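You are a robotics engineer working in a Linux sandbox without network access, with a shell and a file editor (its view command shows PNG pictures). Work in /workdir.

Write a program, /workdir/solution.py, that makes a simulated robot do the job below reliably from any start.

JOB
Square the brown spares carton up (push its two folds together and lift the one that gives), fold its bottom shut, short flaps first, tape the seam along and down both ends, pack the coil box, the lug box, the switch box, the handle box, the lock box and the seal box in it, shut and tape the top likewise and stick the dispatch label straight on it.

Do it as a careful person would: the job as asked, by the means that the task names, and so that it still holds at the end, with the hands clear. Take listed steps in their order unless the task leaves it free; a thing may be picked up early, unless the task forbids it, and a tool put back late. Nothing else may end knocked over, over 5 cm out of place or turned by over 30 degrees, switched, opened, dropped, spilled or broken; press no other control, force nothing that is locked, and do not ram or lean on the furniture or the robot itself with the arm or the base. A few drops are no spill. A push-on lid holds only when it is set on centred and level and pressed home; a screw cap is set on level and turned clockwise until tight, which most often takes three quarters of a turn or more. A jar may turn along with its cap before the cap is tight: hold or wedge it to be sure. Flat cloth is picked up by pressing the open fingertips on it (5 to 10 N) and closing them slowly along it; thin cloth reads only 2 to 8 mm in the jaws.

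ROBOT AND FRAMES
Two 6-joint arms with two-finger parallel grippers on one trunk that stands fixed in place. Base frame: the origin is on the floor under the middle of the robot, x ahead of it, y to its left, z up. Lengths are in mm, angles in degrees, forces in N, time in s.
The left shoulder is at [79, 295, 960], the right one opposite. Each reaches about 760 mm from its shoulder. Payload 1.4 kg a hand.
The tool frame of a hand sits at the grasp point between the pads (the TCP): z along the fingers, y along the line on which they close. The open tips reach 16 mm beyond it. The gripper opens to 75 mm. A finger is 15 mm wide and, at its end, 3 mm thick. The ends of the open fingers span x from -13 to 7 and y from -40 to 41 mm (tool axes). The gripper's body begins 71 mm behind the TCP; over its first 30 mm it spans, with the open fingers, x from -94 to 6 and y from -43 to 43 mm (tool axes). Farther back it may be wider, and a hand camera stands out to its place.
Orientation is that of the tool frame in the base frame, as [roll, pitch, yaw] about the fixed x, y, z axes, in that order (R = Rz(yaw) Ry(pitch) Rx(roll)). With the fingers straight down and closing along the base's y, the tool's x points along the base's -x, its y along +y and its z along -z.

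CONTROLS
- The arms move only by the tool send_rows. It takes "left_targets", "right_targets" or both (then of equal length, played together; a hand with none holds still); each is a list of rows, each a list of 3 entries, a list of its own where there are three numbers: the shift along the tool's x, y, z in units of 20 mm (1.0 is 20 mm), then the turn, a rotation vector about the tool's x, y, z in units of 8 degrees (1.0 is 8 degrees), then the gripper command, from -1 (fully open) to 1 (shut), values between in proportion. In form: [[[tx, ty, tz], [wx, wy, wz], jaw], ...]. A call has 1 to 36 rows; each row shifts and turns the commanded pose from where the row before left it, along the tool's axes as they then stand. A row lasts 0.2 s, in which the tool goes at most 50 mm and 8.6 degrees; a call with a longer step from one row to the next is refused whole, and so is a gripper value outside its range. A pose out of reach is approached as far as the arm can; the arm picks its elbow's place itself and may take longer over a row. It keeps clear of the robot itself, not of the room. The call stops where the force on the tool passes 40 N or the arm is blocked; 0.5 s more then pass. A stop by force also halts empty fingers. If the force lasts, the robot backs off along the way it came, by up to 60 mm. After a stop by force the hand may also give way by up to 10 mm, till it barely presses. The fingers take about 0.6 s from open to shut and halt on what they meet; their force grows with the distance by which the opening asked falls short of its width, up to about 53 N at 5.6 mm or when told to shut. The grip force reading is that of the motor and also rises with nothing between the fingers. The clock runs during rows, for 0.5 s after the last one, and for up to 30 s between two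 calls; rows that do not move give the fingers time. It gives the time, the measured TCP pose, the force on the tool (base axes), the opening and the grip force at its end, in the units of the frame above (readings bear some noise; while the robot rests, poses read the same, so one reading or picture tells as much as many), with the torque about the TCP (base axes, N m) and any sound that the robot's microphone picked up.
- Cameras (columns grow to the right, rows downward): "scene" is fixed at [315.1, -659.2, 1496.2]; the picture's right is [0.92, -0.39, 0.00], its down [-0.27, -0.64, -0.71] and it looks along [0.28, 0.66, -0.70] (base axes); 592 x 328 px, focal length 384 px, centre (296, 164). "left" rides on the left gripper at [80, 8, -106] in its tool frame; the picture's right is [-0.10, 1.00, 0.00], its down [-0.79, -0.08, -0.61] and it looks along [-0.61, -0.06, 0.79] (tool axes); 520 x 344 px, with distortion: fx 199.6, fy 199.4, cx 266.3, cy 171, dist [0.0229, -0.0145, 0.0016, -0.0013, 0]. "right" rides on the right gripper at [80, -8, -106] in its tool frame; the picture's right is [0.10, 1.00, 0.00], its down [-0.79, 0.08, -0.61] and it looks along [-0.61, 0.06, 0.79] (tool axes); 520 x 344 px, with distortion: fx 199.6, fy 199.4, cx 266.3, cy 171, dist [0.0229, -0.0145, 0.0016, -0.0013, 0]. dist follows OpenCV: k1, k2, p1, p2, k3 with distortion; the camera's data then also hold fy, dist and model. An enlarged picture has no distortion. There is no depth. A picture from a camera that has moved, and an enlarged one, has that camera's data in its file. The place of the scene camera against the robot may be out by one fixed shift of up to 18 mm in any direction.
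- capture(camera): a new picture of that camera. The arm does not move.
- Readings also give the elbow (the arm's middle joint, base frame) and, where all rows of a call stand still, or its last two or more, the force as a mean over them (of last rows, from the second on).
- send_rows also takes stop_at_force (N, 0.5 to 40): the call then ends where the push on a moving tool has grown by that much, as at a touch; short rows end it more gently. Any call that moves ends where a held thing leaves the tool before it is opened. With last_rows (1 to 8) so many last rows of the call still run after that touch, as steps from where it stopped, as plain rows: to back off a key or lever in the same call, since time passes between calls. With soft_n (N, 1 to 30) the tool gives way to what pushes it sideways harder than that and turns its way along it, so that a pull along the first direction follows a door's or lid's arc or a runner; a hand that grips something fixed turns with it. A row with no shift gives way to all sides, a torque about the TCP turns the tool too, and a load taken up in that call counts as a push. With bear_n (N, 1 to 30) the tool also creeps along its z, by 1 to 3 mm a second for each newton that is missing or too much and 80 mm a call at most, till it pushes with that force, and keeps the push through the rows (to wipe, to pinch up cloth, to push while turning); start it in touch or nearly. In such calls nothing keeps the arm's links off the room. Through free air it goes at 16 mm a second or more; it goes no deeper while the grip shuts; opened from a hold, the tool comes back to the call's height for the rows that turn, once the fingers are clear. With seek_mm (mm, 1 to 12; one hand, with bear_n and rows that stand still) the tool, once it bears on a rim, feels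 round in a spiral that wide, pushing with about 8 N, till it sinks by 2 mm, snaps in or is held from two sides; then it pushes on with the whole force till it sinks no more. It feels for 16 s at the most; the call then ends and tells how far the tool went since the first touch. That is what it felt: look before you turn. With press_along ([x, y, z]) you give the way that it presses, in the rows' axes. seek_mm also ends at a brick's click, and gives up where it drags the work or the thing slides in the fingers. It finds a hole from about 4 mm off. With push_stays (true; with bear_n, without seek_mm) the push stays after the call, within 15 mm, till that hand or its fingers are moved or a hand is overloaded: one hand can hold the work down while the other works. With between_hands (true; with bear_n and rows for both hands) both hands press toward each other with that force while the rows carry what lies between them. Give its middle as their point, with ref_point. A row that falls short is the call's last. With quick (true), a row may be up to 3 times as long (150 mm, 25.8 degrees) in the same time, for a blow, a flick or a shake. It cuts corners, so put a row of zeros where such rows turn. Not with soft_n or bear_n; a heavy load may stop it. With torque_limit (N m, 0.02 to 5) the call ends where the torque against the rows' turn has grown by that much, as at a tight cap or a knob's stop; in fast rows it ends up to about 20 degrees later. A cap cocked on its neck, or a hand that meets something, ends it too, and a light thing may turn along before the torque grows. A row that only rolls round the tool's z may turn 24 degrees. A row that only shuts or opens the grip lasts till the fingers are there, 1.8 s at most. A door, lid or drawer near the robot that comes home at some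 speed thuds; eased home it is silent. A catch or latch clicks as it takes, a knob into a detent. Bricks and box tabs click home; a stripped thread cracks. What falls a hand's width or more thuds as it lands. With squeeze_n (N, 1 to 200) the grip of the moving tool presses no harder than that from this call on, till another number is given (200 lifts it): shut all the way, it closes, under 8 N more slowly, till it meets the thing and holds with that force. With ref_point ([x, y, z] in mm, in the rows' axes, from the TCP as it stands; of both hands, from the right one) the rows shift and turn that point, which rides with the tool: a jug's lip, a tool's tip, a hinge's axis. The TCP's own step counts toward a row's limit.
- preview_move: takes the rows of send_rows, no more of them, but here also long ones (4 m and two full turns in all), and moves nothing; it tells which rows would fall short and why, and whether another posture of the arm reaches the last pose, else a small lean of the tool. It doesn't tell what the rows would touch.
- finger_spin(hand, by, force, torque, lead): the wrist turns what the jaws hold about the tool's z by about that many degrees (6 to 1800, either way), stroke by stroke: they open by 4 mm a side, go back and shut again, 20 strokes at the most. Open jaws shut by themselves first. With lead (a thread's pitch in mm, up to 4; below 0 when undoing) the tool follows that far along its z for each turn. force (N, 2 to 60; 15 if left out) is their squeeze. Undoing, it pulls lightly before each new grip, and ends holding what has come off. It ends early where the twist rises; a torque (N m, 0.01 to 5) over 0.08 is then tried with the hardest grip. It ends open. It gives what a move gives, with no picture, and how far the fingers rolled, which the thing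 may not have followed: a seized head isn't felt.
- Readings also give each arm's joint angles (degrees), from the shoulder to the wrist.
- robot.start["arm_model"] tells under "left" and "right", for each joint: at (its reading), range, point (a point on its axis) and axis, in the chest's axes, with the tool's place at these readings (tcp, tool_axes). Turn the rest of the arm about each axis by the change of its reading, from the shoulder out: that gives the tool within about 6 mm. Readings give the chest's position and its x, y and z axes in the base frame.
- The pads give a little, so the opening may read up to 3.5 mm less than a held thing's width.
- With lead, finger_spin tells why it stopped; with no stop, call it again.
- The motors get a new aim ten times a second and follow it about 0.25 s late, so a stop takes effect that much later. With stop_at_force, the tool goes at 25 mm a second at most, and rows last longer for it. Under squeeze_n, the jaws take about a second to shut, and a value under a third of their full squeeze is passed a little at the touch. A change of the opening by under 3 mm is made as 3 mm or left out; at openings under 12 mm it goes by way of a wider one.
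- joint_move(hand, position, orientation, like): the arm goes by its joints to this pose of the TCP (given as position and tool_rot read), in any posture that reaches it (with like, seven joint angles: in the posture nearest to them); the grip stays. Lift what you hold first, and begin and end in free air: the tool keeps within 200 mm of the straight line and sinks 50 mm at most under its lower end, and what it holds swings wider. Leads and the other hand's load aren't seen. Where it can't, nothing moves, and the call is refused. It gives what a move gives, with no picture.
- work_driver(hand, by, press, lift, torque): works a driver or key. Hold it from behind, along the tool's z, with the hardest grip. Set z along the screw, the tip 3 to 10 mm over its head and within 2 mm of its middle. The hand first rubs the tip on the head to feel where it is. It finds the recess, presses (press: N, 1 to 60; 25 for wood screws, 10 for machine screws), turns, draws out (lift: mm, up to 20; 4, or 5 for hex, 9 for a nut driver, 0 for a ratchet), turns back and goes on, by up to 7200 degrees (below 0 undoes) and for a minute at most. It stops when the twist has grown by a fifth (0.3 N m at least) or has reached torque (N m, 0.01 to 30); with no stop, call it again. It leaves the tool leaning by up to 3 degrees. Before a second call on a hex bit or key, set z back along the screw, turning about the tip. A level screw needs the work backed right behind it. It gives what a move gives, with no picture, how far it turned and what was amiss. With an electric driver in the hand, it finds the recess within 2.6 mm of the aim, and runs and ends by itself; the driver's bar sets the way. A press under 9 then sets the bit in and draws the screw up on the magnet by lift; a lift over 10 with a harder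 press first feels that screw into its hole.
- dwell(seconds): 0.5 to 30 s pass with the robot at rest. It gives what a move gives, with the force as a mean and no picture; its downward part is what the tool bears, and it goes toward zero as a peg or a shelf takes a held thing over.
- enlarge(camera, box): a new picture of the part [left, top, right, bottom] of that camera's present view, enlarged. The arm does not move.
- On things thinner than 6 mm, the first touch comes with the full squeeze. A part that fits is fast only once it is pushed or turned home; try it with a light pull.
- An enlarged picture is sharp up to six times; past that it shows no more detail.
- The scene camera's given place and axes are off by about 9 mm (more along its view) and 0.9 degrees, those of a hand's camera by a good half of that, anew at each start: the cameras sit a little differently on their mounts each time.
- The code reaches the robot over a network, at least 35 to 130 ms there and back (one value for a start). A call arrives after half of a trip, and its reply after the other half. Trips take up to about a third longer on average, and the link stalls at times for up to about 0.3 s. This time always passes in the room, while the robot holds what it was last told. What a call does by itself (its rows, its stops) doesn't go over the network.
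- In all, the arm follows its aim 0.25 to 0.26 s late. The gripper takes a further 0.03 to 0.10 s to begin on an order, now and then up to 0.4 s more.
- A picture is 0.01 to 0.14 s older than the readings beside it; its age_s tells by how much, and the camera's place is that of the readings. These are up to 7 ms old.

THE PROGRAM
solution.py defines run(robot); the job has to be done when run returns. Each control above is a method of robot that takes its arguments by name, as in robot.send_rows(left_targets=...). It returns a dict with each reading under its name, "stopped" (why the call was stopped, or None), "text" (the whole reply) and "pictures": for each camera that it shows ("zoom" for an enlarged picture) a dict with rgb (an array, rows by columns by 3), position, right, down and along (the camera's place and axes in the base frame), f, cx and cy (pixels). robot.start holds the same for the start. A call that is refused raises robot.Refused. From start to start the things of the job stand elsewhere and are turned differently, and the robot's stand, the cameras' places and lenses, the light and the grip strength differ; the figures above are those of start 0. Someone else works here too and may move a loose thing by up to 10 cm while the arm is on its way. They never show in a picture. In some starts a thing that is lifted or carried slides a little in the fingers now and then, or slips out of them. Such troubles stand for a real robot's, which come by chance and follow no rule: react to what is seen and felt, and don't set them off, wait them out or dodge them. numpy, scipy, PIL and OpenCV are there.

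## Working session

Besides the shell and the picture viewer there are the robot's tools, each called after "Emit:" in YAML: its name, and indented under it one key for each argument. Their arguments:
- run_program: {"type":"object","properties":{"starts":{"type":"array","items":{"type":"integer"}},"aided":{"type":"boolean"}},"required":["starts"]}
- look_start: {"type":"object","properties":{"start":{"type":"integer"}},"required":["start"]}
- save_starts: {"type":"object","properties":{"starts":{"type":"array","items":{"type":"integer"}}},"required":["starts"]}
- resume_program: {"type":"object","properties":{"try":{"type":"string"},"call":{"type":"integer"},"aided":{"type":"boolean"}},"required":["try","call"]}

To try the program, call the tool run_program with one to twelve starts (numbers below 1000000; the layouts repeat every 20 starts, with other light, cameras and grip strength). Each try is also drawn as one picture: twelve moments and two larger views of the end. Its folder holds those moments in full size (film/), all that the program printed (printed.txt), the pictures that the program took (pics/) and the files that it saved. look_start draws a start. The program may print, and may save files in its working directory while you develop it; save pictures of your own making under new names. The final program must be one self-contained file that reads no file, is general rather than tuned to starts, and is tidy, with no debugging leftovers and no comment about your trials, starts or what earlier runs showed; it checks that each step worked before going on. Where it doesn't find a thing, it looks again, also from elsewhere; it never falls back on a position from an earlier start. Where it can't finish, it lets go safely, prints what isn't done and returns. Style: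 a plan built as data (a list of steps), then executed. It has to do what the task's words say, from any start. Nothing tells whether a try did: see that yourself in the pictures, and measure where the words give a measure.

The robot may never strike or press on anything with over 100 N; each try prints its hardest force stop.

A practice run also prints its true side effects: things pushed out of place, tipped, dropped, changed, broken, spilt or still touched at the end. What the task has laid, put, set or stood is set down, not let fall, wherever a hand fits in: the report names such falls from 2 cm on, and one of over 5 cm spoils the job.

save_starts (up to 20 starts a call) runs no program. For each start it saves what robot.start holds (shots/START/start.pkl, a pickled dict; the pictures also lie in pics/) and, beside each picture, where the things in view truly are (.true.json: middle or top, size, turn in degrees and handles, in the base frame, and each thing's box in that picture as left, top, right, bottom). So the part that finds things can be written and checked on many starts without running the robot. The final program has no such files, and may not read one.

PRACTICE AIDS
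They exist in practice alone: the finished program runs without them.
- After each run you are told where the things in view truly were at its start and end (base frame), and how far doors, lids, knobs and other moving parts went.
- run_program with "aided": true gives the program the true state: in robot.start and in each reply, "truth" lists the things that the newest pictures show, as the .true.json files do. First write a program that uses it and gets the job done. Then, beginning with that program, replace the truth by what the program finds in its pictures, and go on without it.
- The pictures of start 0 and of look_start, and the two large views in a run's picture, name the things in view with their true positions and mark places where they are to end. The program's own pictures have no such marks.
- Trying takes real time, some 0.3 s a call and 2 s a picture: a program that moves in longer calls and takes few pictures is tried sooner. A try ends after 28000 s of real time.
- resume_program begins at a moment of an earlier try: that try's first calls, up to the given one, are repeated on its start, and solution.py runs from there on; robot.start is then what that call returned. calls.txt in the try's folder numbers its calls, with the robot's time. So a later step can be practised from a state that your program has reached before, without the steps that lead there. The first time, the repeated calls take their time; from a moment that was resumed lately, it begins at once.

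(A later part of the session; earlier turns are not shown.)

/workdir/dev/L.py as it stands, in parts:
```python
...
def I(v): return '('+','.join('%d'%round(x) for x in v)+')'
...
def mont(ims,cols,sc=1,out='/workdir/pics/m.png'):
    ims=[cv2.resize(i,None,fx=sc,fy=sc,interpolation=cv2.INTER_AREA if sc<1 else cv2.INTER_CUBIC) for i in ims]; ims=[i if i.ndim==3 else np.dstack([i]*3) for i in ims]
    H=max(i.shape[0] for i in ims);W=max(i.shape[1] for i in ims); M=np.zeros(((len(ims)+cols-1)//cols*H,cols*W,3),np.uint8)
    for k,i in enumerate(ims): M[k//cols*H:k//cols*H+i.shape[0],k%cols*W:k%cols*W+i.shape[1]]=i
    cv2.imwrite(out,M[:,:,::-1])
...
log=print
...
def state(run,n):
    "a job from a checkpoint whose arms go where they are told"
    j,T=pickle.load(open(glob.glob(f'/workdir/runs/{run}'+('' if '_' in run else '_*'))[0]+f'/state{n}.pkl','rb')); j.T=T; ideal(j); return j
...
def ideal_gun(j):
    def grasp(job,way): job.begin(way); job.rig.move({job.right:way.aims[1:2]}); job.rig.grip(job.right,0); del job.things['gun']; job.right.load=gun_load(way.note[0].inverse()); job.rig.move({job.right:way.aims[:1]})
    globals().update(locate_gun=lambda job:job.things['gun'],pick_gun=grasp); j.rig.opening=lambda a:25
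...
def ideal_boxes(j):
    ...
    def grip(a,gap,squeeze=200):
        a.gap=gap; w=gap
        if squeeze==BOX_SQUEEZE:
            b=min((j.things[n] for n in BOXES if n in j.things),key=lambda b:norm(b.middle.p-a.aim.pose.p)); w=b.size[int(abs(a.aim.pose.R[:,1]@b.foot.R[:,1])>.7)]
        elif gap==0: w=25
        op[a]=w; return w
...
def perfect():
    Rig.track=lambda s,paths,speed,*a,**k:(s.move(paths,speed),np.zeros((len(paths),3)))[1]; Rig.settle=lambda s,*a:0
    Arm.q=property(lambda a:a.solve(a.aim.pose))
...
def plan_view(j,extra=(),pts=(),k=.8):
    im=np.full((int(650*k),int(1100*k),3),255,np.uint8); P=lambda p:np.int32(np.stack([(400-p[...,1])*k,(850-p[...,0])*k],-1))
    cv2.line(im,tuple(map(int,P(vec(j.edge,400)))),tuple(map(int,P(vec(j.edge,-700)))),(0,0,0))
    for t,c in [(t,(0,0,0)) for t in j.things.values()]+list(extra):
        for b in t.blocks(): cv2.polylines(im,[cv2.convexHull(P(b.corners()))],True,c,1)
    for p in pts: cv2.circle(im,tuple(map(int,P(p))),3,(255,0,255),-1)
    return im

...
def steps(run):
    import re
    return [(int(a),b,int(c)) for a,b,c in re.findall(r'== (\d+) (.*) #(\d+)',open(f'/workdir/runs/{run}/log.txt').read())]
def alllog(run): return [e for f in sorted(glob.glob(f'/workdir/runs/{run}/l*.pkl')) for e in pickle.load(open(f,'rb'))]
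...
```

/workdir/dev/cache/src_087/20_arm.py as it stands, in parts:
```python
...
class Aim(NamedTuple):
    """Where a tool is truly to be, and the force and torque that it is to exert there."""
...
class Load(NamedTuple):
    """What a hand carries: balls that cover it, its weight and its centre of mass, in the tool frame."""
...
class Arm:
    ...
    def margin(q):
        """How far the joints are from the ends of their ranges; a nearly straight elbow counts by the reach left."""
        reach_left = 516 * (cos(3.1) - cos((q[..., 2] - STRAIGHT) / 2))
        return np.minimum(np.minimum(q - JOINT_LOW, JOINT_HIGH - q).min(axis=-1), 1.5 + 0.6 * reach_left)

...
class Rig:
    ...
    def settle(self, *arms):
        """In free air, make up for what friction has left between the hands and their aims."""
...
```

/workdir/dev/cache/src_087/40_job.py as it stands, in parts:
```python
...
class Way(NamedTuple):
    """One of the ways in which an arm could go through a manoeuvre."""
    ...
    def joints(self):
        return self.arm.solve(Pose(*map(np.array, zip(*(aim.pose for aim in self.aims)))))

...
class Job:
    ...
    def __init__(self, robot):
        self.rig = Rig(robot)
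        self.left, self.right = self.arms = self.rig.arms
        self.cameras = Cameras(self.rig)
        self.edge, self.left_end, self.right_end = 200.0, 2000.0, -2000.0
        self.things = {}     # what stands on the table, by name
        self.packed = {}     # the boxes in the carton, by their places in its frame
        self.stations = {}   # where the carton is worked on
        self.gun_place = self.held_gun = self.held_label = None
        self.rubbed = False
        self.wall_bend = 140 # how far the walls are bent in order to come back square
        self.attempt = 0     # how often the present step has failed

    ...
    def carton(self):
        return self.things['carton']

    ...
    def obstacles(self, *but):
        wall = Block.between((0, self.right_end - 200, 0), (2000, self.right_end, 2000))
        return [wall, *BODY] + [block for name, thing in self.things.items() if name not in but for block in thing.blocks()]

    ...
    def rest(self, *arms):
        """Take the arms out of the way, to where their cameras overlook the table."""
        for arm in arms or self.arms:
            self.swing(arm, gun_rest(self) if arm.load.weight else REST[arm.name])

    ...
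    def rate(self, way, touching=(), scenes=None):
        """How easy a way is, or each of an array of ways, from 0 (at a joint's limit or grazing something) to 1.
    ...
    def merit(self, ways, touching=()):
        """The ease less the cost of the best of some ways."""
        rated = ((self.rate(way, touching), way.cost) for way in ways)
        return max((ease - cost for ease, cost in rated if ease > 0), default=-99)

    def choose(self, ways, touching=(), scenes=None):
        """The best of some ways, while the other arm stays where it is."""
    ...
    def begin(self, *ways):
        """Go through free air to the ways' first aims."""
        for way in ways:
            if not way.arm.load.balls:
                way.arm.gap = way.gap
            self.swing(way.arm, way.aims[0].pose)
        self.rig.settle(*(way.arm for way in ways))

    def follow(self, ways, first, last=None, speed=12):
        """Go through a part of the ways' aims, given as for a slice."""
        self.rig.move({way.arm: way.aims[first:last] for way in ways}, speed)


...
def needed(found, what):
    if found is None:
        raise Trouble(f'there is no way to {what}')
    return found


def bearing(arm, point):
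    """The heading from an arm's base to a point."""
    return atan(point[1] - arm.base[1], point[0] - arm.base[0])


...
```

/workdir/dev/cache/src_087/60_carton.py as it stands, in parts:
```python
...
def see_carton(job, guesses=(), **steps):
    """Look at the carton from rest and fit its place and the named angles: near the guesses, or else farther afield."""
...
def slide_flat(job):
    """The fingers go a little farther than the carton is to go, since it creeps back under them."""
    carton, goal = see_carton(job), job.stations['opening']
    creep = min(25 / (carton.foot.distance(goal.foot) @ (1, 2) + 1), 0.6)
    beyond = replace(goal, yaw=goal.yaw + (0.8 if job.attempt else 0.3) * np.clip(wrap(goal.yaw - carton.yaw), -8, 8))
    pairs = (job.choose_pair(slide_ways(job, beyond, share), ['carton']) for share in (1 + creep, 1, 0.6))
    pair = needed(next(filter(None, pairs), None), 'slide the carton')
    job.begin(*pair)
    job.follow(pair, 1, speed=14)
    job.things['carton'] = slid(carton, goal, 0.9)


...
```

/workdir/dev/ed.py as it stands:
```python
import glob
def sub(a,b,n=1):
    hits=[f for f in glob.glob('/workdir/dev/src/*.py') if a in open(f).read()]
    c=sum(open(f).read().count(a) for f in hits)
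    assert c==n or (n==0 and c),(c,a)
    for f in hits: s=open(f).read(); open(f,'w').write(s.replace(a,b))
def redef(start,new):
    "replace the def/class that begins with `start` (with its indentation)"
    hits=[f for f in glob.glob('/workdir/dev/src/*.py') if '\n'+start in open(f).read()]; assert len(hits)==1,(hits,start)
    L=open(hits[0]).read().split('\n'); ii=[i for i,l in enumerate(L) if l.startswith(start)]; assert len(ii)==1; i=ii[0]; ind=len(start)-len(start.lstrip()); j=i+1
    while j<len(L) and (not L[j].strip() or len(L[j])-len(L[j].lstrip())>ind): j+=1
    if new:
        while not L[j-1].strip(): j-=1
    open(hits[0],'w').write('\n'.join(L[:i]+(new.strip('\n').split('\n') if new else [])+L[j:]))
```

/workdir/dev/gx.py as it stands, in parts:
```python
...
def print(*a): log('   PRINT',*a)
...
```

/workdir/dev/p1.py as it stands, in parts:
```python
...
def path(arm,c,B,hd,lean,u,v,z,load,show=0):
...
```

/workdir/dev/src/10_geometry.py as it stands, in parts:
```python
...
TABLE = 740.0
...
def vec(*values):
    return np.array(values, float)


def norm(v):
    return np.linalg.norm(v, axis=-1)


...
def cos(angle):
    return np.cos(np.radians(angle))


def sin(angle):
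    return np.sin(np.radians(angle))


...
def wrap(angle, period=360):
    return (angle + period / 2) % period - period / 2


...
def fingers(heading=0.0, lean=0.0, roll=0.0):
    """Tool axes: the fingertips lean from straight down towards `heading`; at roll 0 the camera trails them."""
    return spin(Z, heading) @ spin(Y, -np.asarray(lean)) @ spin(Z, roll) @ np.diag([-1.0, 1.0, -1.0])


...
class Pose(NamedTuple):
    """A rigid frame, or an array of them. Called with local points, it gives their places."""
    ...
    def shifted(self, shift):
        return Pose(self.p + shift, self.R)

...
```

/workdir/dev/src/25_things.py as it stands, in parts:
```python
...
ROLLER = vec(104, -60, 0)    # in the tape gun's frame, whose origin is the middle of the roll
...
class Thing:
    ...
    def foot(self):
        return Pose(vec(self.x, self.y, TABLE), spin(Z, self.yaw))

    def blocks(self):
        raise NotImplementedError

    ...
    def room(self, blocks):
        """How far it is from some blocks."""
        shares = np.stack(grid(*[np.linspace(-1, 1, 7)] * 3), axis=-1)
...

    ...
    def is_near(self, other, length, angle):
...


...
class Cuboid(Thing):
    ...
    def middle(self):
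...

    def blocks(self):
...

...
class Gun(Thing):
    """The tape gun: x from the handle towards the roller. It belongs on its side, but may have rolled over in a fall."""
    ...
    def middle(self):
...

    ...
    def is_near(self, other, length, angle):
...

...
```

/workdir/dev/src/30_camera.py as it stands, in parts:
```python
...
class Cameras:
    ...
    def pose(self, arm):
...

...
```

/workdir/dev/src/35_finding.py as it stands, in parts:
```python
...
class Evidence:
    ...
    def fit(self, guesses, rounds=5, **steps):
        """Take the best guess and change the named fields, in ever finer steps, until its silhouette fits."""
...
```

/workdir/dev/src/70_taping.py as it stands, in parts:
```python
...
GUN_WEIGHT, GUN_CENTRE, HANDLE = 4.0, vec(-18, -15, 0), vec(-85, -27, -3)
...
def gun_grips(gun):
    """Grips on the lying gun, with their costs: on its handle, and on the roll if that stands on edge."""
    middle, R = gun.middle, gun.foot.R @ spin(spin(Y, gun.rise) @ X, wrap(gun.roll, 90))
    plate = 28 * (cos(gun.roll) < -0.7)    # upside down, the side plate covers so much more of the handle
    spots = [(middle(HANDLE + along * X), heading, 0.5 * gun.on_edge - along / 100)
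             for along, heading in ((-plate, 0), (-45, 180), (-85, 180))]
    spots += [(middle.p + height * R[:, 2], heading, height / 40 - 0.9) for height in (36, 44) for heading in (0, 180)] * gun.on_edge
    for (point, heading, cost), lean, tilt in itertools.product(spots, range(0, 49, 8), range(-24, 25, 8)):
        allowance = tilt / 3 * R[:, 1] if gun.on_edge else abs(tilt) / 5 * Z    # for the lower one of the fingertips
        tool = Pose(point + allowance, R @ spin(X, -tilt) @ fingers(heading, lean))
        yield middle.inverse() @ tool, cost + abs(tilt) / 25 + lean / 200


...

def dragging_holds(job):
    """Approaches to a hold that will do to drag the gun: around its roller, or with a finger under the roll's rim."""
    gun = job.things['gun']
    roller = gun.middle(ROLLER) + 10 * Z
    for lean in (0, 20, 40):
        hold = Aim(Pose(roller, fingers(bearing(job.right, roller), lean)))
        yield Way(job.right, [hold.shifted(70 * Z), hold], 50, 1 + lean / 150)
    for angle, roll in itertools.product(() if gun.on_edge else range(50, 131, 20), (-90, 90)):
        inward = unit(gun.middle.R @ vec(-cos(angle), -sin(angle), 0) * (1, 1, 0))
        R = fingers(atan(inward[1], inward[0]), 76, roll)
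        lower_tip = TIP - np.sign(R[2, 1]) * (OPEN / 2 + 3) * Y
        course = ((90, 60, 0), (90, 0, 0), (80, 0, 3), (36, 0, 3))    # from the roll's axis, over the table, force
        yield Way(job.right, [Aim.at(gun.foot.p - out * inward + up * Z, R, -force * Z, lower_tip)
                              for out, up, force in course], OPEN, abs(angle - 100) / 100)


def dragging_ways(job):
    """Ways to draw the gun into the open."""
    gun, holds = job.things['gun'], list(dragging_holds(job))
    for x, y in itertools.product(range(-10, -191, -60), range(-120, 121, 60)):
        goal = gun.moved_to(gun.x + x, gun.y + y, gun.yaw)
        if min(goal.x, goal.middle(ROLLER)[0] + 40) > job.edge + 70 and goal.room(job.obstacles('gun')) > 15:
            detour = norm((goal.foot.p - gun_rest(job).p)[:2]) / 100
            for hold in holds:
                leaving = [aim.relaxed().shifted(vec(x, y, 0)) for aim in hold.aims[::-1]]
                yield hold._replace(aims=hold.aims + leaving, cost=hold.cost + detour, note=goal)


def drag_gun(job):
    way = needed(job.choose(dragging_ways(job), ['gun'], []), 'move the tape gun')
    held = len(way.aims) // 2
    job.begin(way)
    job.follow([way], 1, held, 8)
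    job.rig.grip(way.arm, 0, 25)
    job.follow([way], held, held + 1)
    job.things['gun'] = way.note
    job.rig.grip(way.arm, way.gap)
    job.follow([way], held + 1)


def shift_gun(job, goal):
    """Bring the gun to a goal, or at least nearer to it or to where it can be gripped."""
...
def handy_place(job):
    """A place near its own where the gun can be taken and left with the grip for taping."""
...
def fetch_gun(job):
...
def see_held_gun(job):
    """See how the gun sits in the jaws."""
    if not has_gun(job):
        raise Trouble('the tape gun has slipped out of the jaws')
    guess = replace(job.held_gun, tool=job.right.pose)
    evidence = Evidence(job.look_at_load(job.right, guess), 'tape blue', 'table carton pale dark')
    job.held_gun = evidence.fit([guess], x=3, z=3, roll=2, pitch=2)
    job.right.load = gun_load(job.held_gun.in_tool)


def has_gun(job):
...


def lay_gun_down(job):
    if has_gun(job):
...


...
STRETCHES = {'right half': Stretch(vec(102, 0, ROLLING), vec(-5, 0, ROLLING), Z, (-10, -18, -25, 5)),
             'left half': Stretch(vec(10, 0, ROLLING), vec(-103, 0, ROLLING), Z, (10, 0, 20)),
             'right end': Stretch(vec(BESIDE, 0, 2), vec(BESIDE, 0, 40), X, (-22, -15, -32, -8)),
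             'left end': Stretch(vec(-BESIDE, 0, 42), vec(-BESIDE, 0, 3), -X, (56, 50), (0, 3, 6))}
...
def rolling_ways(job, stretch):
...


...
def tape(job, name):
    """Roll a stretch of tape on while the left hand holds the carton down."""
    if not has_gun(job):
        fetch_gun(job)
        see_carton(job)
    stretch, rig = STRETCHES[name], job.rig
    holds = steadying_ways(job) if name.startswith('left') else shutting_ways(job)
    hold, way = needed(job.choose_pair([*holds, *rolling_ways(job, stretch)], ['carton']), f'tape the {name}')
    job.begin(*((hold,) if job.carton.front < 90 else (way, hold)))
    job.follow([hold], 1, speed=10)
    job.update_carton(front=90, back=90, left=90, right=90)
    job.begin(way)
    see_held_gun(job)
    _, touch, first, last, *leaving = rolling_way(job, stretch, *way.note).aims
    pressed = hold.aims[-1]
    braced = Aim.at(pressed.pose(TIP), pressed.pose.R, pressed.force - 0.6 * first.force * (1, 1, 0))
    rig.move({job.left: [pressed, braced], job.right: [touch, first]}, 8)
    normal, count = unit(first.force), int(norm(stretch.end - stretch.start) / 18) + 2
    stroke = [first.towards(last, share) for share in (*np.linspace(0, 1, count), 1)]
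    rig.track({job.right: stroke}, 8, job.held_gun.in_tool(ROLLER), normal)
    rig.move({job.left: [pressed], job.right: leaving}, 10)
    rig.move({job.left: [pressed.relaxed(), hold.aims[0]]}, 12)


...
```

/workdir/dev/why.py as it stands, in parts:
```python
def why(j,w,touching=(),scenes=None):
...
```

```bash
cd /workdir/dev; cat > y_.py <<'E'
from ed import *
sub('''    job.held_gun = evidence.fit([guess], x=3, z=3, roll=2, pitch=2)
''','''    job.held_gun = evidence.fit([guess], x=3, z=3, roll=2, pitch=2)
    if abs(job.held_gun.roll) > 8:    # more than the flat jaws allow
        job.held_gun = evidence.fit([replace(guess, roll=0)], x=3, z=3, pitch=2)
''')
sub('''    if not has_gun(job):
        fetch_gun(job)
        see_carton(job)
    stretch, rig = STRETCHES[name], job.rig
''','''    stretch, rig = STRETCHES[name], job.rig
    if has_gun(job) and (job.attempt == 2 or job.merit(rolling_ways(job, stretch), ['carton']) < -5):
        lay_gun_down(job)    # for a better grip
    if not has_gun(job):
        fetch_gun(job)
        see_carton(job)
''')
E
python3 y_.py; for d in /workdir/runs/088* /workdir/runs/092* /workdir/runs/08[0-5]*; do if grep -q "^== 2 " $d/log.txt; then echo "# $(basename $d) $(awk '/^== 1 /{p=1} /^== 3 /{p=0} p&&/seen/{printf "%s ",$2} p&&/EXC/{printf "EXC "}' $d/log.txt)"; fi; done; cat /workdir/runs/091_start117/printed.txt | cut -c1-300; ls /workdir/runs/091_start117/pics | wc -l; ls /workdir/runs/091_start117/pics | grep png | tail -50 | tr '\n' ' '
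```

```text
# 088_start63 (498,-132,-90) (396,-226,-90) 
# 088_start64 EXC (464,-246,-59) (464,-246,-59) (437,-245,-69) (428,-241,-76) (401,-238,-85) 
# 088_start65 (512,-259,-92) (406,-234,-90) 
# 088_start66 EXC EXC EXC (514,-341,-88) EXC (514,-341,-88) (514,-341,-88) (431,-245,-99) (419,-226,-79) (429,-227,-102) (418,-243,-80) (431,-222,-105) (418,-241,-80) 
# 088_start67 (433,-166,-90) (381,-229,-87) 
# 088_start68 (462,-146,-74) (391,-231,-88) 
# 088_start69 (485,-317,-78) (369,-256,-89) 
# 088_start70 (426,-290,-73) (395,-276,-77) (357,-263,-83) (320,-244,-91) 
# 088_start71 (496,-209,-99) (392,-234,-96) (383,-239,-90) 
# 088_start72 (516,-119,-70) (458,-223,-90) (426,-232,-90) 
# 092_start116 (480,-232,-76) (400,-231,-88) 
# 092_start117 (568,-248,-74) (424,-241,-84) (386,-230,-93) 
# 092_start118 (500,-272,-93) (445,-236,-93) 
# 092_start120 (500,-137,-76) (446,-218,-91) (429,-227,-90) 
# 092_start122 (528,-220,-90) (444,-233,-92) 
# 081_start32 (517,-118,-70) (464,-219,-85) (437,-229,-90) 
# 081_start34 (464,-336,-60) (464,-336,-60) (424,-284,-72) (403,-251,-90) 
# 081_start47 (432,-163,-90) (382,-247,-87) 
# 081_start49 (490,-312,-77) (370,-241,-89) 
# 081_start50 EXC (425,-289,-73) (425,-289,-73) (370,-265,-80) (310,-240,-95) 
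# 081_start53 EXC (398,-224,-60) (398,-224,-60) (397,-214,-98) (367,-234,-83) 
# 081_start56 EXC (478,-236,-76) EXC (478,-236,-76) (478,-236,-76) (398,-233,-88) 
# 081_start57 (568,-244,-74) (433,-243,-84) (388,-229,-94) 
# 081_start58 EXC (500,-272,-94) (500,-272,-94) (440,-235,-91) 
# 081_start62 (530,-219,-89) (438,-233,-92) 
Not done: slide the flat carton into reach; make room there; push the folds together; square the carton up; turn its bottom up; fold the short bottom flaps; turn the carton for taping its bottom; fold the long bottom flaps; fetch the tape gun; tape the right half of the bottom; tape the left half of
150
050_left.png 051_zoom.png 055_left.png 073_zoom.png 074_left.png 075_zoom.png 079_left.png 097_zoom.png 098_left.png 099_zoom.png 105_left.png 121_scene.png 122_left.png 123_right.png 124_zoom.png 125_zoom.png 126_zoom.png 136_zoom.png 137_zoom.png 138_zoom.png 139_zoom.png 140_zoom.png 141_zoom.png 150_zoom.png 151_zoom.png 152_zoom.png 153_zoom.png 154_zoom.png 155_zoom.png 166_zoom.png 167_zoom.png 168_zoom.png 169_zoom.png 170_zoom.png 171_zoom.png 179_zoom.png 180_zoom.png 181_zoom.png 182_zoom.png 183_zoom.png 184_zoom.png 192_zoom.png 193_zoom.png 194_zoom.png 195_zoom.png 196_zoom.png 197_zoom.png 206_zoom.png 207_zoom.png 208_zoom.png 
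```

```bash
cd /workdir/dev; cat > y_.py <<'E'
from ed import *
sub('''    """The fingers go a little farther than the carton is to go, since it creeps back under them."""
''','''    """The fingers go a little farther than the carton is to go, unless it has just been turned too far."""
''')
sub('''    beyond = replace(goal, yaw=goal.yaw + (0.8 if job.attempt else 0.3) * np.clip(wrap(goal.yaw - carton.yaw), -8, 8))
''','''    turn = np.clip(wrap(goal.yaw - carton.yaw), -8, 8)
    beyond, job.last_turn = replace(goal, yaw=goal.yaw + (0.25 + 0.6 * np.sign(turn * job.last_turn)) * turn), turn
''')
sub('''        self.wall_bend = 140 # how far the walls are bent in order to come back square
''','''        self.last_turn = 0   # which way the flat carton was turned last
        self.wall_bend = 140 # how far the walls are bent in order to come back square
''')
E
python3 y_.py; cat > y_.py <<'E'
exec(open('L.py').read())
import re
for d in sorted(glob.glob('/workdir/runs/0[6-9]*')):
    if not os.path.exists(d+'/log.txt'): continue
    t=open(d+'/log.txt').read(); run=os.path.basename(d)
    hits=[int(m) for m in re.findall(r'!! (\d+) .*left the tool',t)]
    if not hits: continue
    try: S=steps(run); A=alllog(run)
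    except Exception as e: continue
    for h in hits:
        k=[s for s in S if s[2]<h][-1]
        if not (10<=k[0]<=15 or 29<=k[0]<=35): continue
        r=[e for e in A if e[0]==h]
        if not r: continue
        prev=[e for e in A if e[0]<h and 'right_position' in e[2]][-1]
        g=[e[3]['blue tape gun'] for e in A if h+2<e[0]<h+25 and 'blue tape gun' in e[3]]
        g=g[min(3,len(g)-1)] if g else None
        print(run,k[0],h,I(prev[2]['right_position']),'->',I(r[0][2]['right_position']),'dt %.1f'%(r[0][2]['t']-prev[2]['t']),'|',(I(g['centre']),I(g['handles'][0]) if g.get('handles') else '',g['tilt'],'r=%d'%norm(vec(*g['centre'][:2])-(60,-300))) if g else None,'FAILED' if 'FAILED' in t else '')
E
OMP_NUM_THREADS=1 python3 y_.py
```

```text
072_start23 15 307 (383,-527,1039) -> (465,-538,1008) dt 2.9 | ('(533,-526,789)', '(598,-593,772)', 90, 'r=524') FAILEDTraceback (most recent call last):
  File "/workdir/dev/y_.py", line 15, in <module>
    prev=[e for e in A if e[0]<h and 'right_position' in e[2]][-1]
         ~~~~~~~~~~~~~~~~~~~~~~~~~~~~~~~~~~~~~~~~~~~~~~~~~~~~~^^^^
IndexError: list index out of range
```

```bash
cd /workdir/dev; sed -i "s/prev=\[e for e in A if e\[0\]<h and 'right_position' in e\[2\]\]\[-1\]/prev=(r+[e for e in A if e[0]<h and 'right_position' in e[2]])[-1]/" y_.py; OMP_NUM_THREADS=1 python3 y_.py; grep -l "gun" /workdir/runs/091*/printed.txt; grep -h "left the tool" /workdir/runs/091*/printed.txt | wc -l
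```

```text
072_start23 15 307 (383,-527,1039) -> (465,-538,1008) dt 2.9 | ('(533,-526,789)', '(598,-593,772)', 90, 'r=524') FAILED
074_start23 15 307 (466,-537,1008) -> (466,-537,1008) dt 0.0 | ('(536,-524,789)', '(600,-592,772)', 90, 'r=526') 
074_start23 15 361 (564,-478,902) -> (569,-481,920) dt 0.9 | ('(559,-509,789)', '(551,-602,772)', 90, 'r=541') 
075_start45 29 949 (421,-693,772) -> (437,-696,866) dt 2.0 | ('(466,-672,769)', '(385,-721,769)', 0, 'r=550') 
075_start47 13 283 (601,-252,1049) -> (589,-240,1069) dt 1.9 | ('(682,-276,824)', '(756,-280,885)', 68, 'r=622') FAILED
077_start47 13 279 (603,-250,1053) -> (605,-249,1064) dt 0.7 | ('(666,-306,812)', '(740,-352,849)', 90, 'r=606') FAILED
079_start50 10 288 (454,-667,775) -> (464,-663,861) dt 2.2 | ('(490,-630,769)', '(411,-683,769)', 0, 'r=542') FAILED
079_start50 10 311 (443,-685,777) -> (459,-682,869) dt 1.9 | ('(492,-650,769)', '(415,-705,769)', 0, 'r=555') FAILED
081_start47 15 325 (383,-525,1030) -> (436,-552,981) dt 3.4 | ('(516,-516,789)', '(582,-582,772)', 90, 'r=504') 
081_start47 31 957 (372,-92,1074) -> (392,-533,1068) dt 5.2 | ('(318,-626,789)', '(271,-707,772)', 90, 'r=415') 
081_start53 13 325 (382,-528,1050) -> (532,-448,1103) dt 1.8 | ('(558,-628,769)', '(513,-712,769)', 0, 'r=596') 
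081_start53 13 384 (502,-641,831) -> (393,-534,1088) dt 7.0 | ('(445,-582,789)', '(443,-675,772)', 90, 'r=477') 
081_start53 33 1041 (385,-526,1054) -> (452,-437,1145) dt 2.4 | ('(328,-621,789)', '(289,-706,772)', 90, 'r=418') 
081_start53 33 1097 (497,-480,835) -> (496,-504,888) dt 1.4 | ('(530,-535,769)', '(566,-447,769)', 0, 'r=525') 
081_start56 30 1048 (470,-160,1083) -> (466,-445,1103) dt 3.9 | ('(461,-574,789)', '(446,-666,772)', 90, 'r=485') FAILED
081_start56 30 1066 (466,-547,840) -> (469,-552,909) dt 1.6 | ('(450,-570,789)', '(435,-662,772)', 90, 'r=474') FAILED
081_start56 31 1094 (453,-542,903) -> (498,-583,931) dt 7.3 | ('(573,-511,789)', '(569,-417,772)', 90, 'r=554') FAILED
081_start62 33 925 (475,-523,1030) -> (517,-454,1107) dt 2.2 | ('(442,-596,789)', '(419,-686,772)', 90, 'r=483') 
088_start64 11 328 (417,-525,1042) -> (480,-459,1116) dt 2.0 | ('(467,-661,769)', '(396,-725,769)', 0, 'r=544') 
088_start64 11 380 (474,-658,843) -> (452,-552,1060) dt 6.5 | ('(589,-549,769)', '(590,-644,769)', 0, 'r=584') 
088_start64 13 499 (603,-249,1110) -> (426,-529,1084) dt 3.3 | ('(336,-629,781)', '(265,-679,743)', 90, 'r=429') 
088_start64 14 667 (472,-428,1172) -> (426,-527,1085) dt 1.7 | ('(363,-649,788)', '(310,-726,768)', 90, 'r=462') 
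088_start64 15 737 (420,-522,1048) -> (450,-545,1061) dt 1.8 | ('(488,-604,769)', '(440,-687,769)', 0, 'r=524') 
088_start64 33 1355 (419,-522,1047) -> (496,-363,1168) dt 2.5 | ('(446,-501,789)', '(418,-591,772)', 90, 'r=435') 
088_start66 13 542 (607,-247,1123) -> (589,-410,1117) dt 2.1 | ('(746,-450,769)', '(761,-544,769)', 0, 'r=702') FAILED
092_start117 33 1114 (477,-400,1198) -> (423,-524,1080) dt 2.1 | ('(333,-652,782)', '(282,-724,746)', 90, 'r=445') 
092_start120 11 219 (476,-166,1159) -> (464,-523,1102) dt 3.6 | ('(530,-600,769)', '(478,-680,769)', 0, 'r=557') 
092_start120 35 1008 (511,-624,846) -> (527,-632,836) dt 1.3 | ('(566,-586,769)', '(492,-646,769)', 0, 'r=581') 
092_start122 14 331 (474,-522,1032) -> (531,-358,1158) dt 2.9 | ('(480,-523,789)', '(459,-614,772)', 90, 'r=475') FAILED
092_start122 30 970 (476,-523,1032) -> (559,-297,1106) dt 3.8 | ('(670,-484,789)', '(730,-555,772)', 90, 'r=637') FAILED
093_start66 14 572 (672,-413,795) -> (577,-464,789) dt 2.7 | ('(703,-443,769)', '(770,-511,769)', 0, 'r=658') FAILED
/workdir/runs/091_start117/printed.txt
/workdir/runs/091_start118/printed.txt
/workdir/runs/091_start122/printed.txt
11
```

```bash
cd /workdir/dev; cat gset.py; echo ------; cat gdry.py; echo -----; cat g3.py; echo ----; cat gx.py; echo ---; cat tail.py
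```

```text
exec(open('L.py').read())
def cases(runs):
    for run in runs:
        Lg=alllog(run); G={}; g=None
        for n,k,r,T in Lg: g=T.get('blue tape gun',g); G[n]=g
        ks={n:k for n,k,r,T in Lg}
        for n in ks:
            if n>45 and [ks.get(n-i) for i in range(9)]==['capture']+['capture','send_rows']*4:
                V,T,j=loadviews(run,n-7,n)
                if all(v.arm and v.arm.name=='right' for v in V[:4]) and not V[4].arm: yield run,n,V,G[n],j
if sys.argv[0]=='gset.py':
  for run,n,V,t,j in cases([os.path.basename(d) for a in sys.argv[1:] for d in sorted(glob.glob(f'../runs/{a}*'))]):
    t0=time.time()
    try:
        g=find_gun(V,j.carton); e=norm(j.G(t['handles'][0])-g.middle((-131,-27,0))),norm(j.G(t['centre'])-g.middle((-37.5,-9.5,0))); s='%s e%s s%.2f'%(I((g.x,g.y,g.yaw,g.roll,g.rise)),I(e),gun_evidence(V).support(g))
    except Trouble as e: s=str(e)
    print(run[9:],n,s,'%.0fs'%(time.time()-t0))
------
exec(open('L.py').read())
import traceback
WHY=0; perfect(); rng=np.random.default_rng(int(sys.argv[1])); log=lambda *a:0
for k in range(int(sys.argv[2])):
    j=state(*(('079_start47',349),('079_start51',328),('079_start34',407))[int(sys.argv[1])%3]); ideal_gun(j); ideal_boxes(j); j.right.load=Load(); g=j.things.pop('gun',None); j.rest()
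    while k or not g:
        g=Gun(rng.uniform(j.edge+70,600),rng.uniform(-620,-300),rng.uniform(-180,180),*((0,0),(90,0),(-90,0),(180,0),(-90,68))[k%5])
        if g.room(j.obstacles())>0: break
    if sys.argv[3:] and str(k) not in sys.argv[3:]: continue
    j.things['gun']=g; out=[k,I((g.x,g.y,g.yaw,g.roll,g.rise))]; t=time.time(); goal=handy_place(j)
    try:
        for _ in range(7):
            if j.things['gun'].is_near(goal,5,5): out.append('ok'); break
            shift_gun(j,goal); g=j.things['gun']; g=j.things['gun']=replace(g,roll=90*round(g.roll/90)); out.append(I((g.x,g.y,g.yaw,g.roll))); j.rest()
    except Trouble as e: out.append(str(e)+' '+traceback.extract_tb(e.__traceback__)[2].name)
    print(*(out if out[-1]!='ok' else out[:2]+['ok',len(out)-3]),'%ds'%(time.time()-t),flush=True)
-----
def rl(job,tag=''):
    m=job.carton.middle; p=(job.right.pose@job.held_gun.in_tool)
    log('  ',tag,'#%d'%job.rig.robot.n,'roller',I(m.local(p(ROLLER))),'axis',I(p.R[:,2]@m.R*57),'F',I((vec(*job.rig.reply['right_ft_force'])+4*Z)@m.R),'left',I(m.local(job.left.pose(TIP))),st()[-24:])
def snap(job):
    for c in (None,job.left): job.cameras.close_up(c,Block(job.carton.middle,vec(130,90,70)))
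def experiment(job):
    log(gun_held(job)); mv=job.rig.move
    def traced(*a,**k): mv(*a,**k); rl(job)
    def do(k,F):
        way=needed(job.choose(rolling_ways(job,STRETCHES[k],F),['carton']),k); job.begin(way); log(k); job.rig.move=traced; roll_along(job,way); del job.rig.move
    do('right half',7); snap(job); do('right end',6); snap(job); checkpoint(job)
    job.rig.move({job.left:[job.left.aim.relaxed(),job.left.aim.relaxed().shifted(70*Z)]},12)
    pair=needed(job.choose_pair([*steadying_ways(job),*rolling_ways(job,STRETCHES['left end'],7)],['carton']),'x')
    job.rest(job.left); snap(job); do('left half',7); job.begin(pair[1]); job.begin(pair[0]); job.follow(pair[:1],1,3); checkpoint(job)
    do('left end',6); job.follow(pair[:1],1,2); job.follow(pair[:1],0,1); job.rest(job.left); job.swing(job.right,SURVEY[0]); snap(job)
WHY=1
----
STOP=99
FROM=None
TRIES=9
def print(*a): log('   PRINT',*a)
def _logged(f,tag):
    def g(job,*a):
        t=time.process_time()
        if tag=='act': flush(job); log('==',job.step,PLAN[job.step].name,'AGAIN %d'%job.attempt if job.attempt else '','#%d'%job.rig.robot.n)
        try: r=f(job,*a)
        except Exception as e: log('   EXC',tag,repr(e)[:150],'#%d'%job.rig.robot.n,[f.name for f in traceback.extract_tb(e.__traceback__) if len(f.name)>1]); raise
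        if tag=='done' and 'carton' in job.things: report(job)
        if tag=='done' and not r: log('   NOT OK')
        return r
    return g
def experiment(job):
    job.step=getattr(job,'step',0) if FROM is None else FROM; t0=time.time()
    while job.step<min(STOP,len(PLAN)):
        s=PLAN[job.step]
        if not perform(job,s._replace(act=_logged(s.act,'act'),done=_logged(s.done,'done'),tries=min(TRIES,s.tries))): _print('FAILED',job.step,s.name); log('FAILED'); return
        job.step+=1; checkpoint(job)
    log('FINISHED real %d s'%(time.time()-t0))
def gun(tag,job):
    t=TRUTH['blue tape gun']; g=job.things.get('gun'); log('  ',tag,I((g.x,g.y,g.yaw,g.roll,g.rise)) if g else '','true',I(t['centre']),t['yaw'],t['tilt'],I(job.G(t['centre'])-g.middle((-37.5,-9.5,0))) if g else '')
_lg=locate_gun
def locate_gun(job): g=_lg(job); gun('located',job); return g
def experiment(job):
    job.step=10; s=PLAN[10]; s=s._replace(act=_logged(s.act,'act'),done=_logged(s.done,'done'))
    for k,(shift,R) in enumerate(((ZERO,spin(Z,0)),(vec(40,40,30),spin(X,25)),(vec(60,0,20),spin(X,-30)))):
        p=gun_rest(job); job.swing(job.right,Pose(p.p+shift,R@p.R))
        job.right.gap=OPEN; job.rig.robot.send_rows(right_targets=[[[0,0,0],[0,0,0],-1]]*5); job.right.load=Load(); job.rig.wait(1)
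        job.rig.move({job.right:[job.right.aim.shifted(-60*job.right.pose.R[:,2]+40*Z)]}); job.rig.wait(1); gun('dropped',job)
        if not perform(job,s): return
    lay_gun_down(job); locate_gun(job)
    way=job.choose([w for w in dragging_ways(job) if w.note.y>job.things['gun'].y+50],['gun'],[]); job.begin(way); job.follow([way],1); log(way.note); job.things['gun']=way.note; locate_gun(job)
---
# ---- dev harness
import resource,sys,types,pickle,base64,zlib,time,traceback
np.set_printoptions(precision=1,suppress=True,linewidth=170)
def I(v): return '('+','.join('%d'%round(x) for x in v)+')'
_m=types.ModuleType('L'); _m.__dict__.update(globals()); sys.modules['L']=_m
Rig.__getstate__=lambda s:{k:v for k,v in s.__dict__.items() if k not in('robot','reply')}
TRUTH={}; FRESH={}; LOG=[]; LOGF=open('log.txt','w',buffering=1); VIEWS=[]
_print=print
def log(*a): _print(*a,file=LOGF)
class Spy:
    def __init__(s,r,n): s.r=r; s.start=r.start; s.Refused=r.Refused; s.n=n; s.t=0; s.see(r.start)
    def see(s,r):
        T={t['name'].replace('brown spares ','').replace('carton ',''):t for t in r.get('truth',[])}; TRUTH.update(T); FRESH.update(T); return T
    def __getattr__(s,k):
        def f(**kw):
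            s.n+=1; r=getattr(s.r,k)(**kw)
            if k in('send_rows','dwell','joint_move'): FRESH.clear()
            T=s.see(r); s.t=r.get('t',s.t)
            ex={a:v for a,v in r.items() if not a.startswith(('left_','right_','chest')) and a not in('text','t','truth','pictures','arm_model') and 'joints allow' not in a and 'stopped in' not in a and 'so far' not in a and v is not None}
            if ex and ex.get('heard')!='rip' and k in('send_rows','dwell'): log('  !!',s.n,s.t,str(ex)[:200])
            LOG.append((s.n,k,{a:v for a,v in r.items() if a not in('text','pictures','truth')},T)); return r
        return f
def st():
    T=FRESH
    return ' '.join('%s=%d'%(''.join(w[0] for w in k.split()[:2]),t['now']) for k,t in sorted(T.items()) if 'now' in t and k!='back wall' and abs(t['now'])>=1 and not(k=='right wall' and 'left wall' in T))+(' c%s %d %d'%(I(T['carton']['centre']),T['carton']['yaw'],T['carton']['tilt']) if 'carton' in T else '')
def show(rig,tag=''):
    log(tag,'#%d'%rig.robot.n,*['%s%s e%s F%s g%d'%(a.name[0],I(a.pose.p),I(a.pose.p-a.aim.pose.p),I(rig.reply[a.name+'_ft_force']),rig.opening(a)) for a in rig.arms],st())
_take=Cameras.take
def _spy_take(s,*a,**k):
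    v=_take(s,*a,**k); v.n=s.rig.robot.n; VIEWS.append(v); return v
Cameras.take=_spy_take
def checkpoint(job,tag=''):
    job.rig.wait(.5); n=job.rig.robot.n; pickle.dump((job,TRUTH),open(f'state{n}.pkl','wb')); log('CHECKPOINT',n,tag,'MB',resource.getrusage(0).ru_maxrss>>10,'t',job.rig.robot.t); flush(job)
def dump(name,x): pickle.dump(x,open(name+'.pkl','wb'))
def run(robot):
    global RESUME,STOP,FROM
    if RESUME:
        RESUME=RESUME[min(RESUME,key=lambda t:abs(t-robot.start['t']))]
        if len(RESUME)>2: STOP=RESUME[2]
        if len(RESUME)>3: FROM=RESUME[3]
    robot=Spy(robot,RESUME[0] if RESUME else 0)
    if RESUME:
        job,T=pickle.loads(zlib.decompress(base64.b64decode(RESUME[1]))); TRUTH.update({**T,**TRUTH}); job.rig.robot=robot; job.rig.note(robot.start)
    else: job=Job(robot)
    try: experiment(job)
    except Exception as e: log(traceback.format_exc()); _print('EXC',repr(e)[:200])
    flush(job)
def flush(job):
    for v in VIEWS: v.rgb=cv2.imencode('.jpg',v.rgb,[cv2.IMWRITE_JPEG_QUALITY,93,cv2.IMWRITE_JPEG_SAMPLING_FACTOR,cv2.IMWRITE_JPEG_SAMPLING_FACTOR_444])[1]; v.free=cv2.imencode('.png',np.uint8(v.free))[1]; v.hsv=None
    n=job.rig.robot.n
    if VIEWS: dump('v%04d'%n,(VIEWS,TRUTH,job))
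    if LOG: dump('l%04d'%n,LOG)
    VIEWS.clear(); LOG.clear()
def report(job):
    c=job.carton; t=TRUTH['carton']
    if not hasattr(job,'G'):
        tc=vec(*t['centre'])+75*spin(Z,t['yaw'])@X; job.G=c.foot@Carton(tc[0],tc[1],t['yaw']).foot.inverse()
        log('   edge',job.edge,job.left_end,job.right_end,'gauge',I(c.foot.p-tc),*[a.offset for a in job.arms])
    log('   seen',I((c.x,c.y,c.yaw)),'corner %d'%c.corner,'lying'*c.lying,I((c.front,c.right,c.back,c.left)),'| true',st())
    bad=[(n,I(job.G(TRUTH[n+' box']['centre'])-job.things[n].middle.p)) for n in BOXES if n in job.things and n+' box' in TRUTH and norm(job.G(TRUTH[n+' box']['centre'])-job.things[n].middle.p)>11]
    if bad: log('   boxes off',bad)
    if 'gun' in job.things and 'blue tape gun' in FRESH:
        t=FRESH['blue tape gun']; g=job.things['gun']; e=job.G(t['centre'])-g.middle((-37.5,-9.5,0))
        if norm(e)>7 or abs(g.yaw-t['yaw'])>3: log('   gun off',I(e),g.yaw,t['yaw'])
def _traced(f):
    def g(s,*a,**k):
        try: return f(s,*a,**k)
        finally:
            if VERBOSE: show(s,'    '+f.__name__)
    return g
VERBOSE=0
Rig.move=_traced(Rig.move)
_wait=Rig.wait
def _w(s,t):
    _wait(s,t)
    if t>3: show(s,'    wait')
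Rig.wait=_w
_report=report
def report(job):
    _report(job)
    if job.packed and 'inside' in TRUTH:
        t=TRUTH['inside']; F=Pose(vec(*t['top']),spin(Z,job.carton.yaw+wrap(t['yaw']-job.carton.yaw,180)))
        log('   carton err',I((job.carton.foot.p-job.G(F.p))[:2]),'in:',*['%s%s%d%s/%s'%(n[:2],I(F.local(vec(*b['centre']))-BOXES[n][1][2]/2*Z),wrap(b['yaw']-t['yaw']-90,180),' T%d'%b['tilt'] if b['tilt']>3 else '',I(job.packed[n].foot.p[:2])) for n in BOXES if n in job.packed for b in [TRUTH[n+' box']]])

_reset=Rig.reset
def _rs(s,arm):
    p=arm.reading.p; F=s.reply[arm.name+'_ft_force']; t=s.robot.t; n=len(LOG); _reset(s,arm)
    log('   reset',arm.name,'refused'*(n==len(LOG)),'dt %.1f'%(s.robot.t-t),'moved',I(arm.reading.p-p),'F',I(F),I(s.reply[arm.name+'_ft_force']),s.reply['stopped'] or '')
Rig.reset=_rs
_checkpoint=checkpoint
def checkpoint(job,tag=''):
    _checkpoint(job,tag)
    if max(norm(a.pose.p-a.aim.pose.p) for a in job.arms)>13: show(job.rig,'   hands off')
Rig.losses=0
```

```bash
cd /workdir/dev; cat > y_.py <<'E'
from ed import *
sub("range(0, 49, 8), range(-24, 25, 8)):","range(0, 73, 8), range(-24, 25, 8)):")
redef("def dragging_holds(",'''def dragging_holds(job):
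    """Approaches to a hold that will do to drag the gun: around its roller, or with a finger under its handle."""
    gun = job.things['gun']
    roller = gun.middle(ROLLER) + 10 * Z
    for lean in (0, 20, 40, 60):
        hold = Aim(Pose(roller, fingers(bearing(job.right, roller), lean)))
        yield Way(job.right, [hold.shifted(height * Z) for height in (70, 35, 0)], 56, 1 + lean / 150)
    for along, toe, roll in itertools.product(() if gun.on_edge else (20, 55, 90), range(-40, 41, 10), (-90, 90)):
        spot = gun.middle(HANDLE - along * X) * (1, 1, 0) + (TABLE + 35) * Z
        R = fingers(bearing(job.right, spot) + toe, 74, roll)
        hold, back = Aim(Pose(spot, R)), -50 * R[:, 2] * (1, 1, 0)
        yield Way(job.right, [hold.shifted(back + 60 * Z), hold.shifted(back), hold], 56, abs(R[:, 2] @ gun.foot.R[:, 0]))
''')
redef("def drag_gun(",'''def drag_gun(job):
    way = needed(job.choose(dragging_ways(job), ['gun'], [job.things['gun'].blocks()[2:]] * 3), 'move the tape gun')
    job.begin(way)
    for stage in (1, 2):
        job.follow([way], stage, stage + 1, 8)
        job.rig.settle(way.arm)
    job.rig.grip(way.arm, 0)
    job.follow([way], 3, 4)
    job.things['gun'] = way.note
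    job.rig.grip(way.arm, way.gap)
    job.follow([way], 4)
''')
sub('''    gun, holds = job.things['gun'], list(dragging_holds(job))
''','''    gun, holds = job.things['gun'], [hold for hold in dragging_holds(job) if job.rate(hold, ['gun'], []) > 0]
''')
E
python3 y_.py; cat > gfar.py <<'E'
exec(open('L.py').read())
import traceback
WHY=0; perfect(); log=lambda *a:0
def trial(g):
    j=state('088_start66',562); ideal_gun(j); ideal_boxes(j); j.right.load=Load(); j.things.pop('gun',None); j.rest()
    if g.room(j.obstacles())<=0: return
    j.things['gun']=g; out=[I((g.x,g.y,g.yaw,g.roll))]; t=time.time(); goal=handy_place(j)
    _d=drag_gun
    def d(job):
        w=job.choose(dragging_ways(job),['gun'],[job.things['gun'].blocks()[2:]]*3); out.append('drag'+('H' if w and abs(w.aims[0].pose.R[2,1])>.5 else 'R')); _d(job)
    globals()['drag_gun']=d
    try:
        for _ in range(7):
            if j.things['gun'].is_near(goal,5,5): out.append('ok'); break
            shift_gun(j,goal); g=j.things['gun']; g=j.things['gun']=replace(g,roll=90*round(g.roll/90)); out.append(I((g.x,g.y,g.yaw,g.roll))); j.rest()
    except Trouble as e: out.append(str(e)[:30])
    globals()['drag_gun']=_d
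    print(*(out if out[-1]!='ok' else [o for o in out if o[0]=='d' or o is out[0]]+['ok',sum(o[0]=='(' for o in out)-1]),'%ds'%(time.time()-t),flush=True)
roll=int(sys.argv[1])
if not roll: trial(Gun(726,-410,88))
else: trial(Gun(639,-460,130,90))
for r in (610,690):
    for yaw in range(-180,180,45): trial(Gun(60+r*cos(-18),-300+r*sin(-18),yaw,roll))
E
export OMP_NUM_THREADS=1; python3 gfar.py 0 > o1 & python3 gfar.py 90 > o2; wait; paste o1 o2 | column -t -s$'\t' | cut -c1-200
```

```text
bash: column: command not found
```

```bash
cd /workdir/dev; cat o1 o2
```

```text
(640,-489,-135,0) dragR ok 3 1s
(640,-489,-90,0) ok 1 0s
(640,-489,-45,0) ok 1 0s
(640,-489,0,0) ok 1 0s
(640,-489,45,0) ok 1 0s
(640,-489,90,0) dragH ok 2 1s
(640,-489,135,0) dragR ok 2 1s
(716,-513,-90,0) ok 2 0s
(716,-513,-45,0) ok 1 0s
(716,-513,0,0) ok 1 0s
(716,-513,90,0) dragR ok 2 1s
(716,-513,135,0) dragR dragR ok 3 1s
(639,-460,130,90) ok 2 0s
(640,-489,-135,90) ok 2 0s
(640,-489,-90,90) ok 1 0s
(640,-489,-45,90) ok 1 0s
(640,-489,0,90) ok 1 0s
(640,-489,45,90) ok 1 0s
(640,-489,90,90) ok 1 0s
(640,-489,135,90) ok 2 0s
(716,-513,-180,90) ok 3 1s
(716,-513,-90,90) dragR there is no way to move the ta 0s
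(716,-513,-45,90) ok 1 0s
(716,-513,0,90) ok 1 0s
(716,-513,90,90) dragR there is no way to move the ta 0s
(716,-513,135,90) ok 2 0s
```

```bash
cd /workdir/dev; cat > y_.py <<'E'
from ed import *
sub('''    for along, toe, roll in itertools.product(() if gun.on_edge else (20, 55, 90), range(-40, 41, 10), (-90, 90)):
        spot = gun.middle(HANDLE - along * X) * (1, 1, 0) + (TABLE + 35) * Z
''','''    spots = gun.middle([(x, -27, 0) for x in (-105, -140, -175)]) + 5 * Z
    for spot, toe, roll in itertools.product(spots[spots[:, 2] > TABLE + 32], range(-40, 41, 10), (-90, 90)):
''')
E
python3 y_.py; sed -i 's/if g.room(j.obstacles())<=0: return/if g.room(j.obstacles())<=0 and g.x!=726: return/' gfar.py; export OMP_NUM_THREADS=1; python3 gfar.py 0 > o1 & python3 gfar.py 90 > o2; wait; head -1 o1; grep -h drag o1 o2; cat > y_.py <<'E'
exec(open('L.py').read())
j=state('088_start66',562); print(j.things['card'],j.right_end, j.things.get('gun')); j.things['gun']=Gun(726,-410,88); print(j.things['gun'].room(j.things['card'].blocks()))
j.right.load=Load()
for w in dragging_holds(j):
    if j.right.margin(w.joints()).min()>0: print(why(j,w,['gun'],[j.things['gun'].blocks()[2:]]*3),I(j.right.margin(w.joints())))
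im=cv2.imread(sorted(glob.glob('/workdir/runs/088_start66/film/*'))[-1])[:,:,::-1]
mont([plan_view(j,k=.6),im],2)
E
python3 y_.py
```

```text
(726,-410,88,0) dragH ok 2 1s
(726,-410,88,0) dragH ok 2 1s
(640,-489,-135,0) dragR ok 3 1s
(640,-489,90,0) dragH ok 2 1s
(640,-489,135,0) dragR ok 2 1s
(716,-513,90,0) dragR ok 2 1s
(716,-513,135,0) dragR dragR ok 3 1s
(716,-513,-90,90) dragR there is no way to move the ta 0s
(716,-513,90,90) dragR there is no way to move the ta 0s
Card(x=np.float64(799.0), y=np.float64(-274.0), yaw=0.0) -944.0 Gun(x=np.float64(726.25), y=np.float64(-410.0), yaw=np.float64(88.75), roll=0, rise=0)
-1.7659897183226008
r  cost0.79 margin(9,9,12) q6 card=47 table=7 own(9,-22,-21) sep=443 (9,9,12)
r  cost0.68 margin(16,16,17) q6 card=52 table=7 own(10,-10,-15) sep=454 (16,16,17)
r  cost0.56 margin(21,21,22) q6 card=51 table=7 own(15,-3,-15) sep=468 (21,21,22)
r  cost0.56 margin(38,38,15) q3 carton=43 table=7 own(9,-30,-45) sep=441 (37,30,6)
r  cost0.41 margin(26,26,26) q6 card=51 table=7 own(29,4,-15) sep=468 (26,26,26)
r  cost0.41 margin(33,33,31) q3 card=45 table=7 own(9,-19,-45) sep=449 (33,33,17)
r  cost0.26 margin(29,29,29) q6 card=51 table=7 own(42,27,-15) sep=468 (29,29,24)
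r  cost0.26 margin(29,29,29) q6 card=46 table=7 own(11,-2,-33) sep=463 (29,29,24)
r  cost0.09 margin(33,33,30) q3 card=51 table=7 own(55,46,-1) sep=468 (33,33,17)
r  cost0.09 margin(25,25,26) q6 card=47 table=7 own(22,13,-28) sep=468 (25,25,26)
r  cost0.08 margin(38,38,14) q3 card=51 table=7 own(68,59,13) sep=468 (36,30,6)
r  cost0.08 margin(21,21,22) q6 card=48 table=7 own(35,24,-14) sep=468 (21,21,22)
r  cost0.24 margin(16,16,17) q6 card=49 table=7 own(52,38,2) sep=468 (16,16,17)
r  cost0.40 margin(9,9,11) q6 card=51 table=7 own(65,51,18) sep=468 (9,9,11)
r  cost0.82 margin(10,10,12) q6 card=43 table=7 own(10,-19,-15) sep=458 (10,10,11)
r  cost0.71 margin(16,16,17) q6 card=62 table=7 own(16,-15,-15) sep=468 (16,16,17)
r  cost0.59 margin(21,21,22) q6 card=77 table=7 own(30,-15,-15) sep=468 (21,21,22)
r  cost0.45 margin(26,26,26) q6 card=77 table=7 own(46,-2,-15) sep=468 (26,26,22)
r  cost0.45 margin(33,33,23) q3 card=63 table=7 own(9,-25,-37) sep=464 (33,33,11)
r  cost0.30 margin(29,29,29) q6 card=76 table=7 own(57,21,-15) sep=468 (29,29,18)
r  cost0.30 margin(29,29,29) q6 card=69 table=7 own(11,-3,-25) sep=468 (29,29,18)
r  cost0.13 margin(33,33,22) q3 card=76 table=7 own(70,41,-3) sep=468 (33,33,11)
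r  cost0.13 margin(25,25,26) q6 card=70 table=7 own(23,16,-13) sep=468 (25,25,22)
r  cost0.03 margin(21,21,22) q6 card=70 table=7 own(43,33,4) sep=468 (21,21,22)
r  cost0.20 margin(16,16,17) q6 card=71 table=7 own(65,53,21) sep=468 (16,16,17)
r  cost0.36 margin(9,9,11) q6 card=72 table=7 own(87,72,33) sep=468 (9,9,11)
r  cost0.84 margin(10,10,10) q6 card=39 table=7 own(18,-15,-13) sep=468 (10,10,4)
r  cost0.74 margin(16,16,17) q6 card=58 table=7 own(31,-15,-15) sep=468 (16,16,12)
r  cost0.63 margin(21,21,22) q6 card=77 table=7 own(45,-15,-15) sep=468 (21,21,16)
r  cost0.49 margin(26,26,26) q6 card=96 table=7 own(46,-8,-15) sep=468 (26,26,15)
r  cost0.49 margin(33,33,10) q3 card=59 table=7 own(9,-15,-10) sep=468 (33,31,4)
r  cost0.34 margin(29,29,23) q3 =99 table=7 own(55,16,-8) sep=468 (29,29,11)
r  cost0.34 margin(29,29,24) q3 card=77 table=7 own(19,8,-2) sep=468 (29,29,12)
r  cost0.18 margin(33,33,9) q3 =99 table=7 own(72,44,15) sep=468 (33,31,4)
r  cost0.18 margin(25,25,26) q6 card=94 table=7 own(37,30,12) sep=468 (25,25,15)
r  cost0.01 margin(21,21,22) q6 =99 table=7 own(61,49,29) sep=468 (21,21,15)
r  cost0.16 margin(16,16,17) q6 =99 table=7 own(84,70,45) sep=468 (16,16,12)
r  cost0.32 margin(9,9,10) q6 =99 table=7 own(106,91,58) sep=468 (9,9,4)
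```

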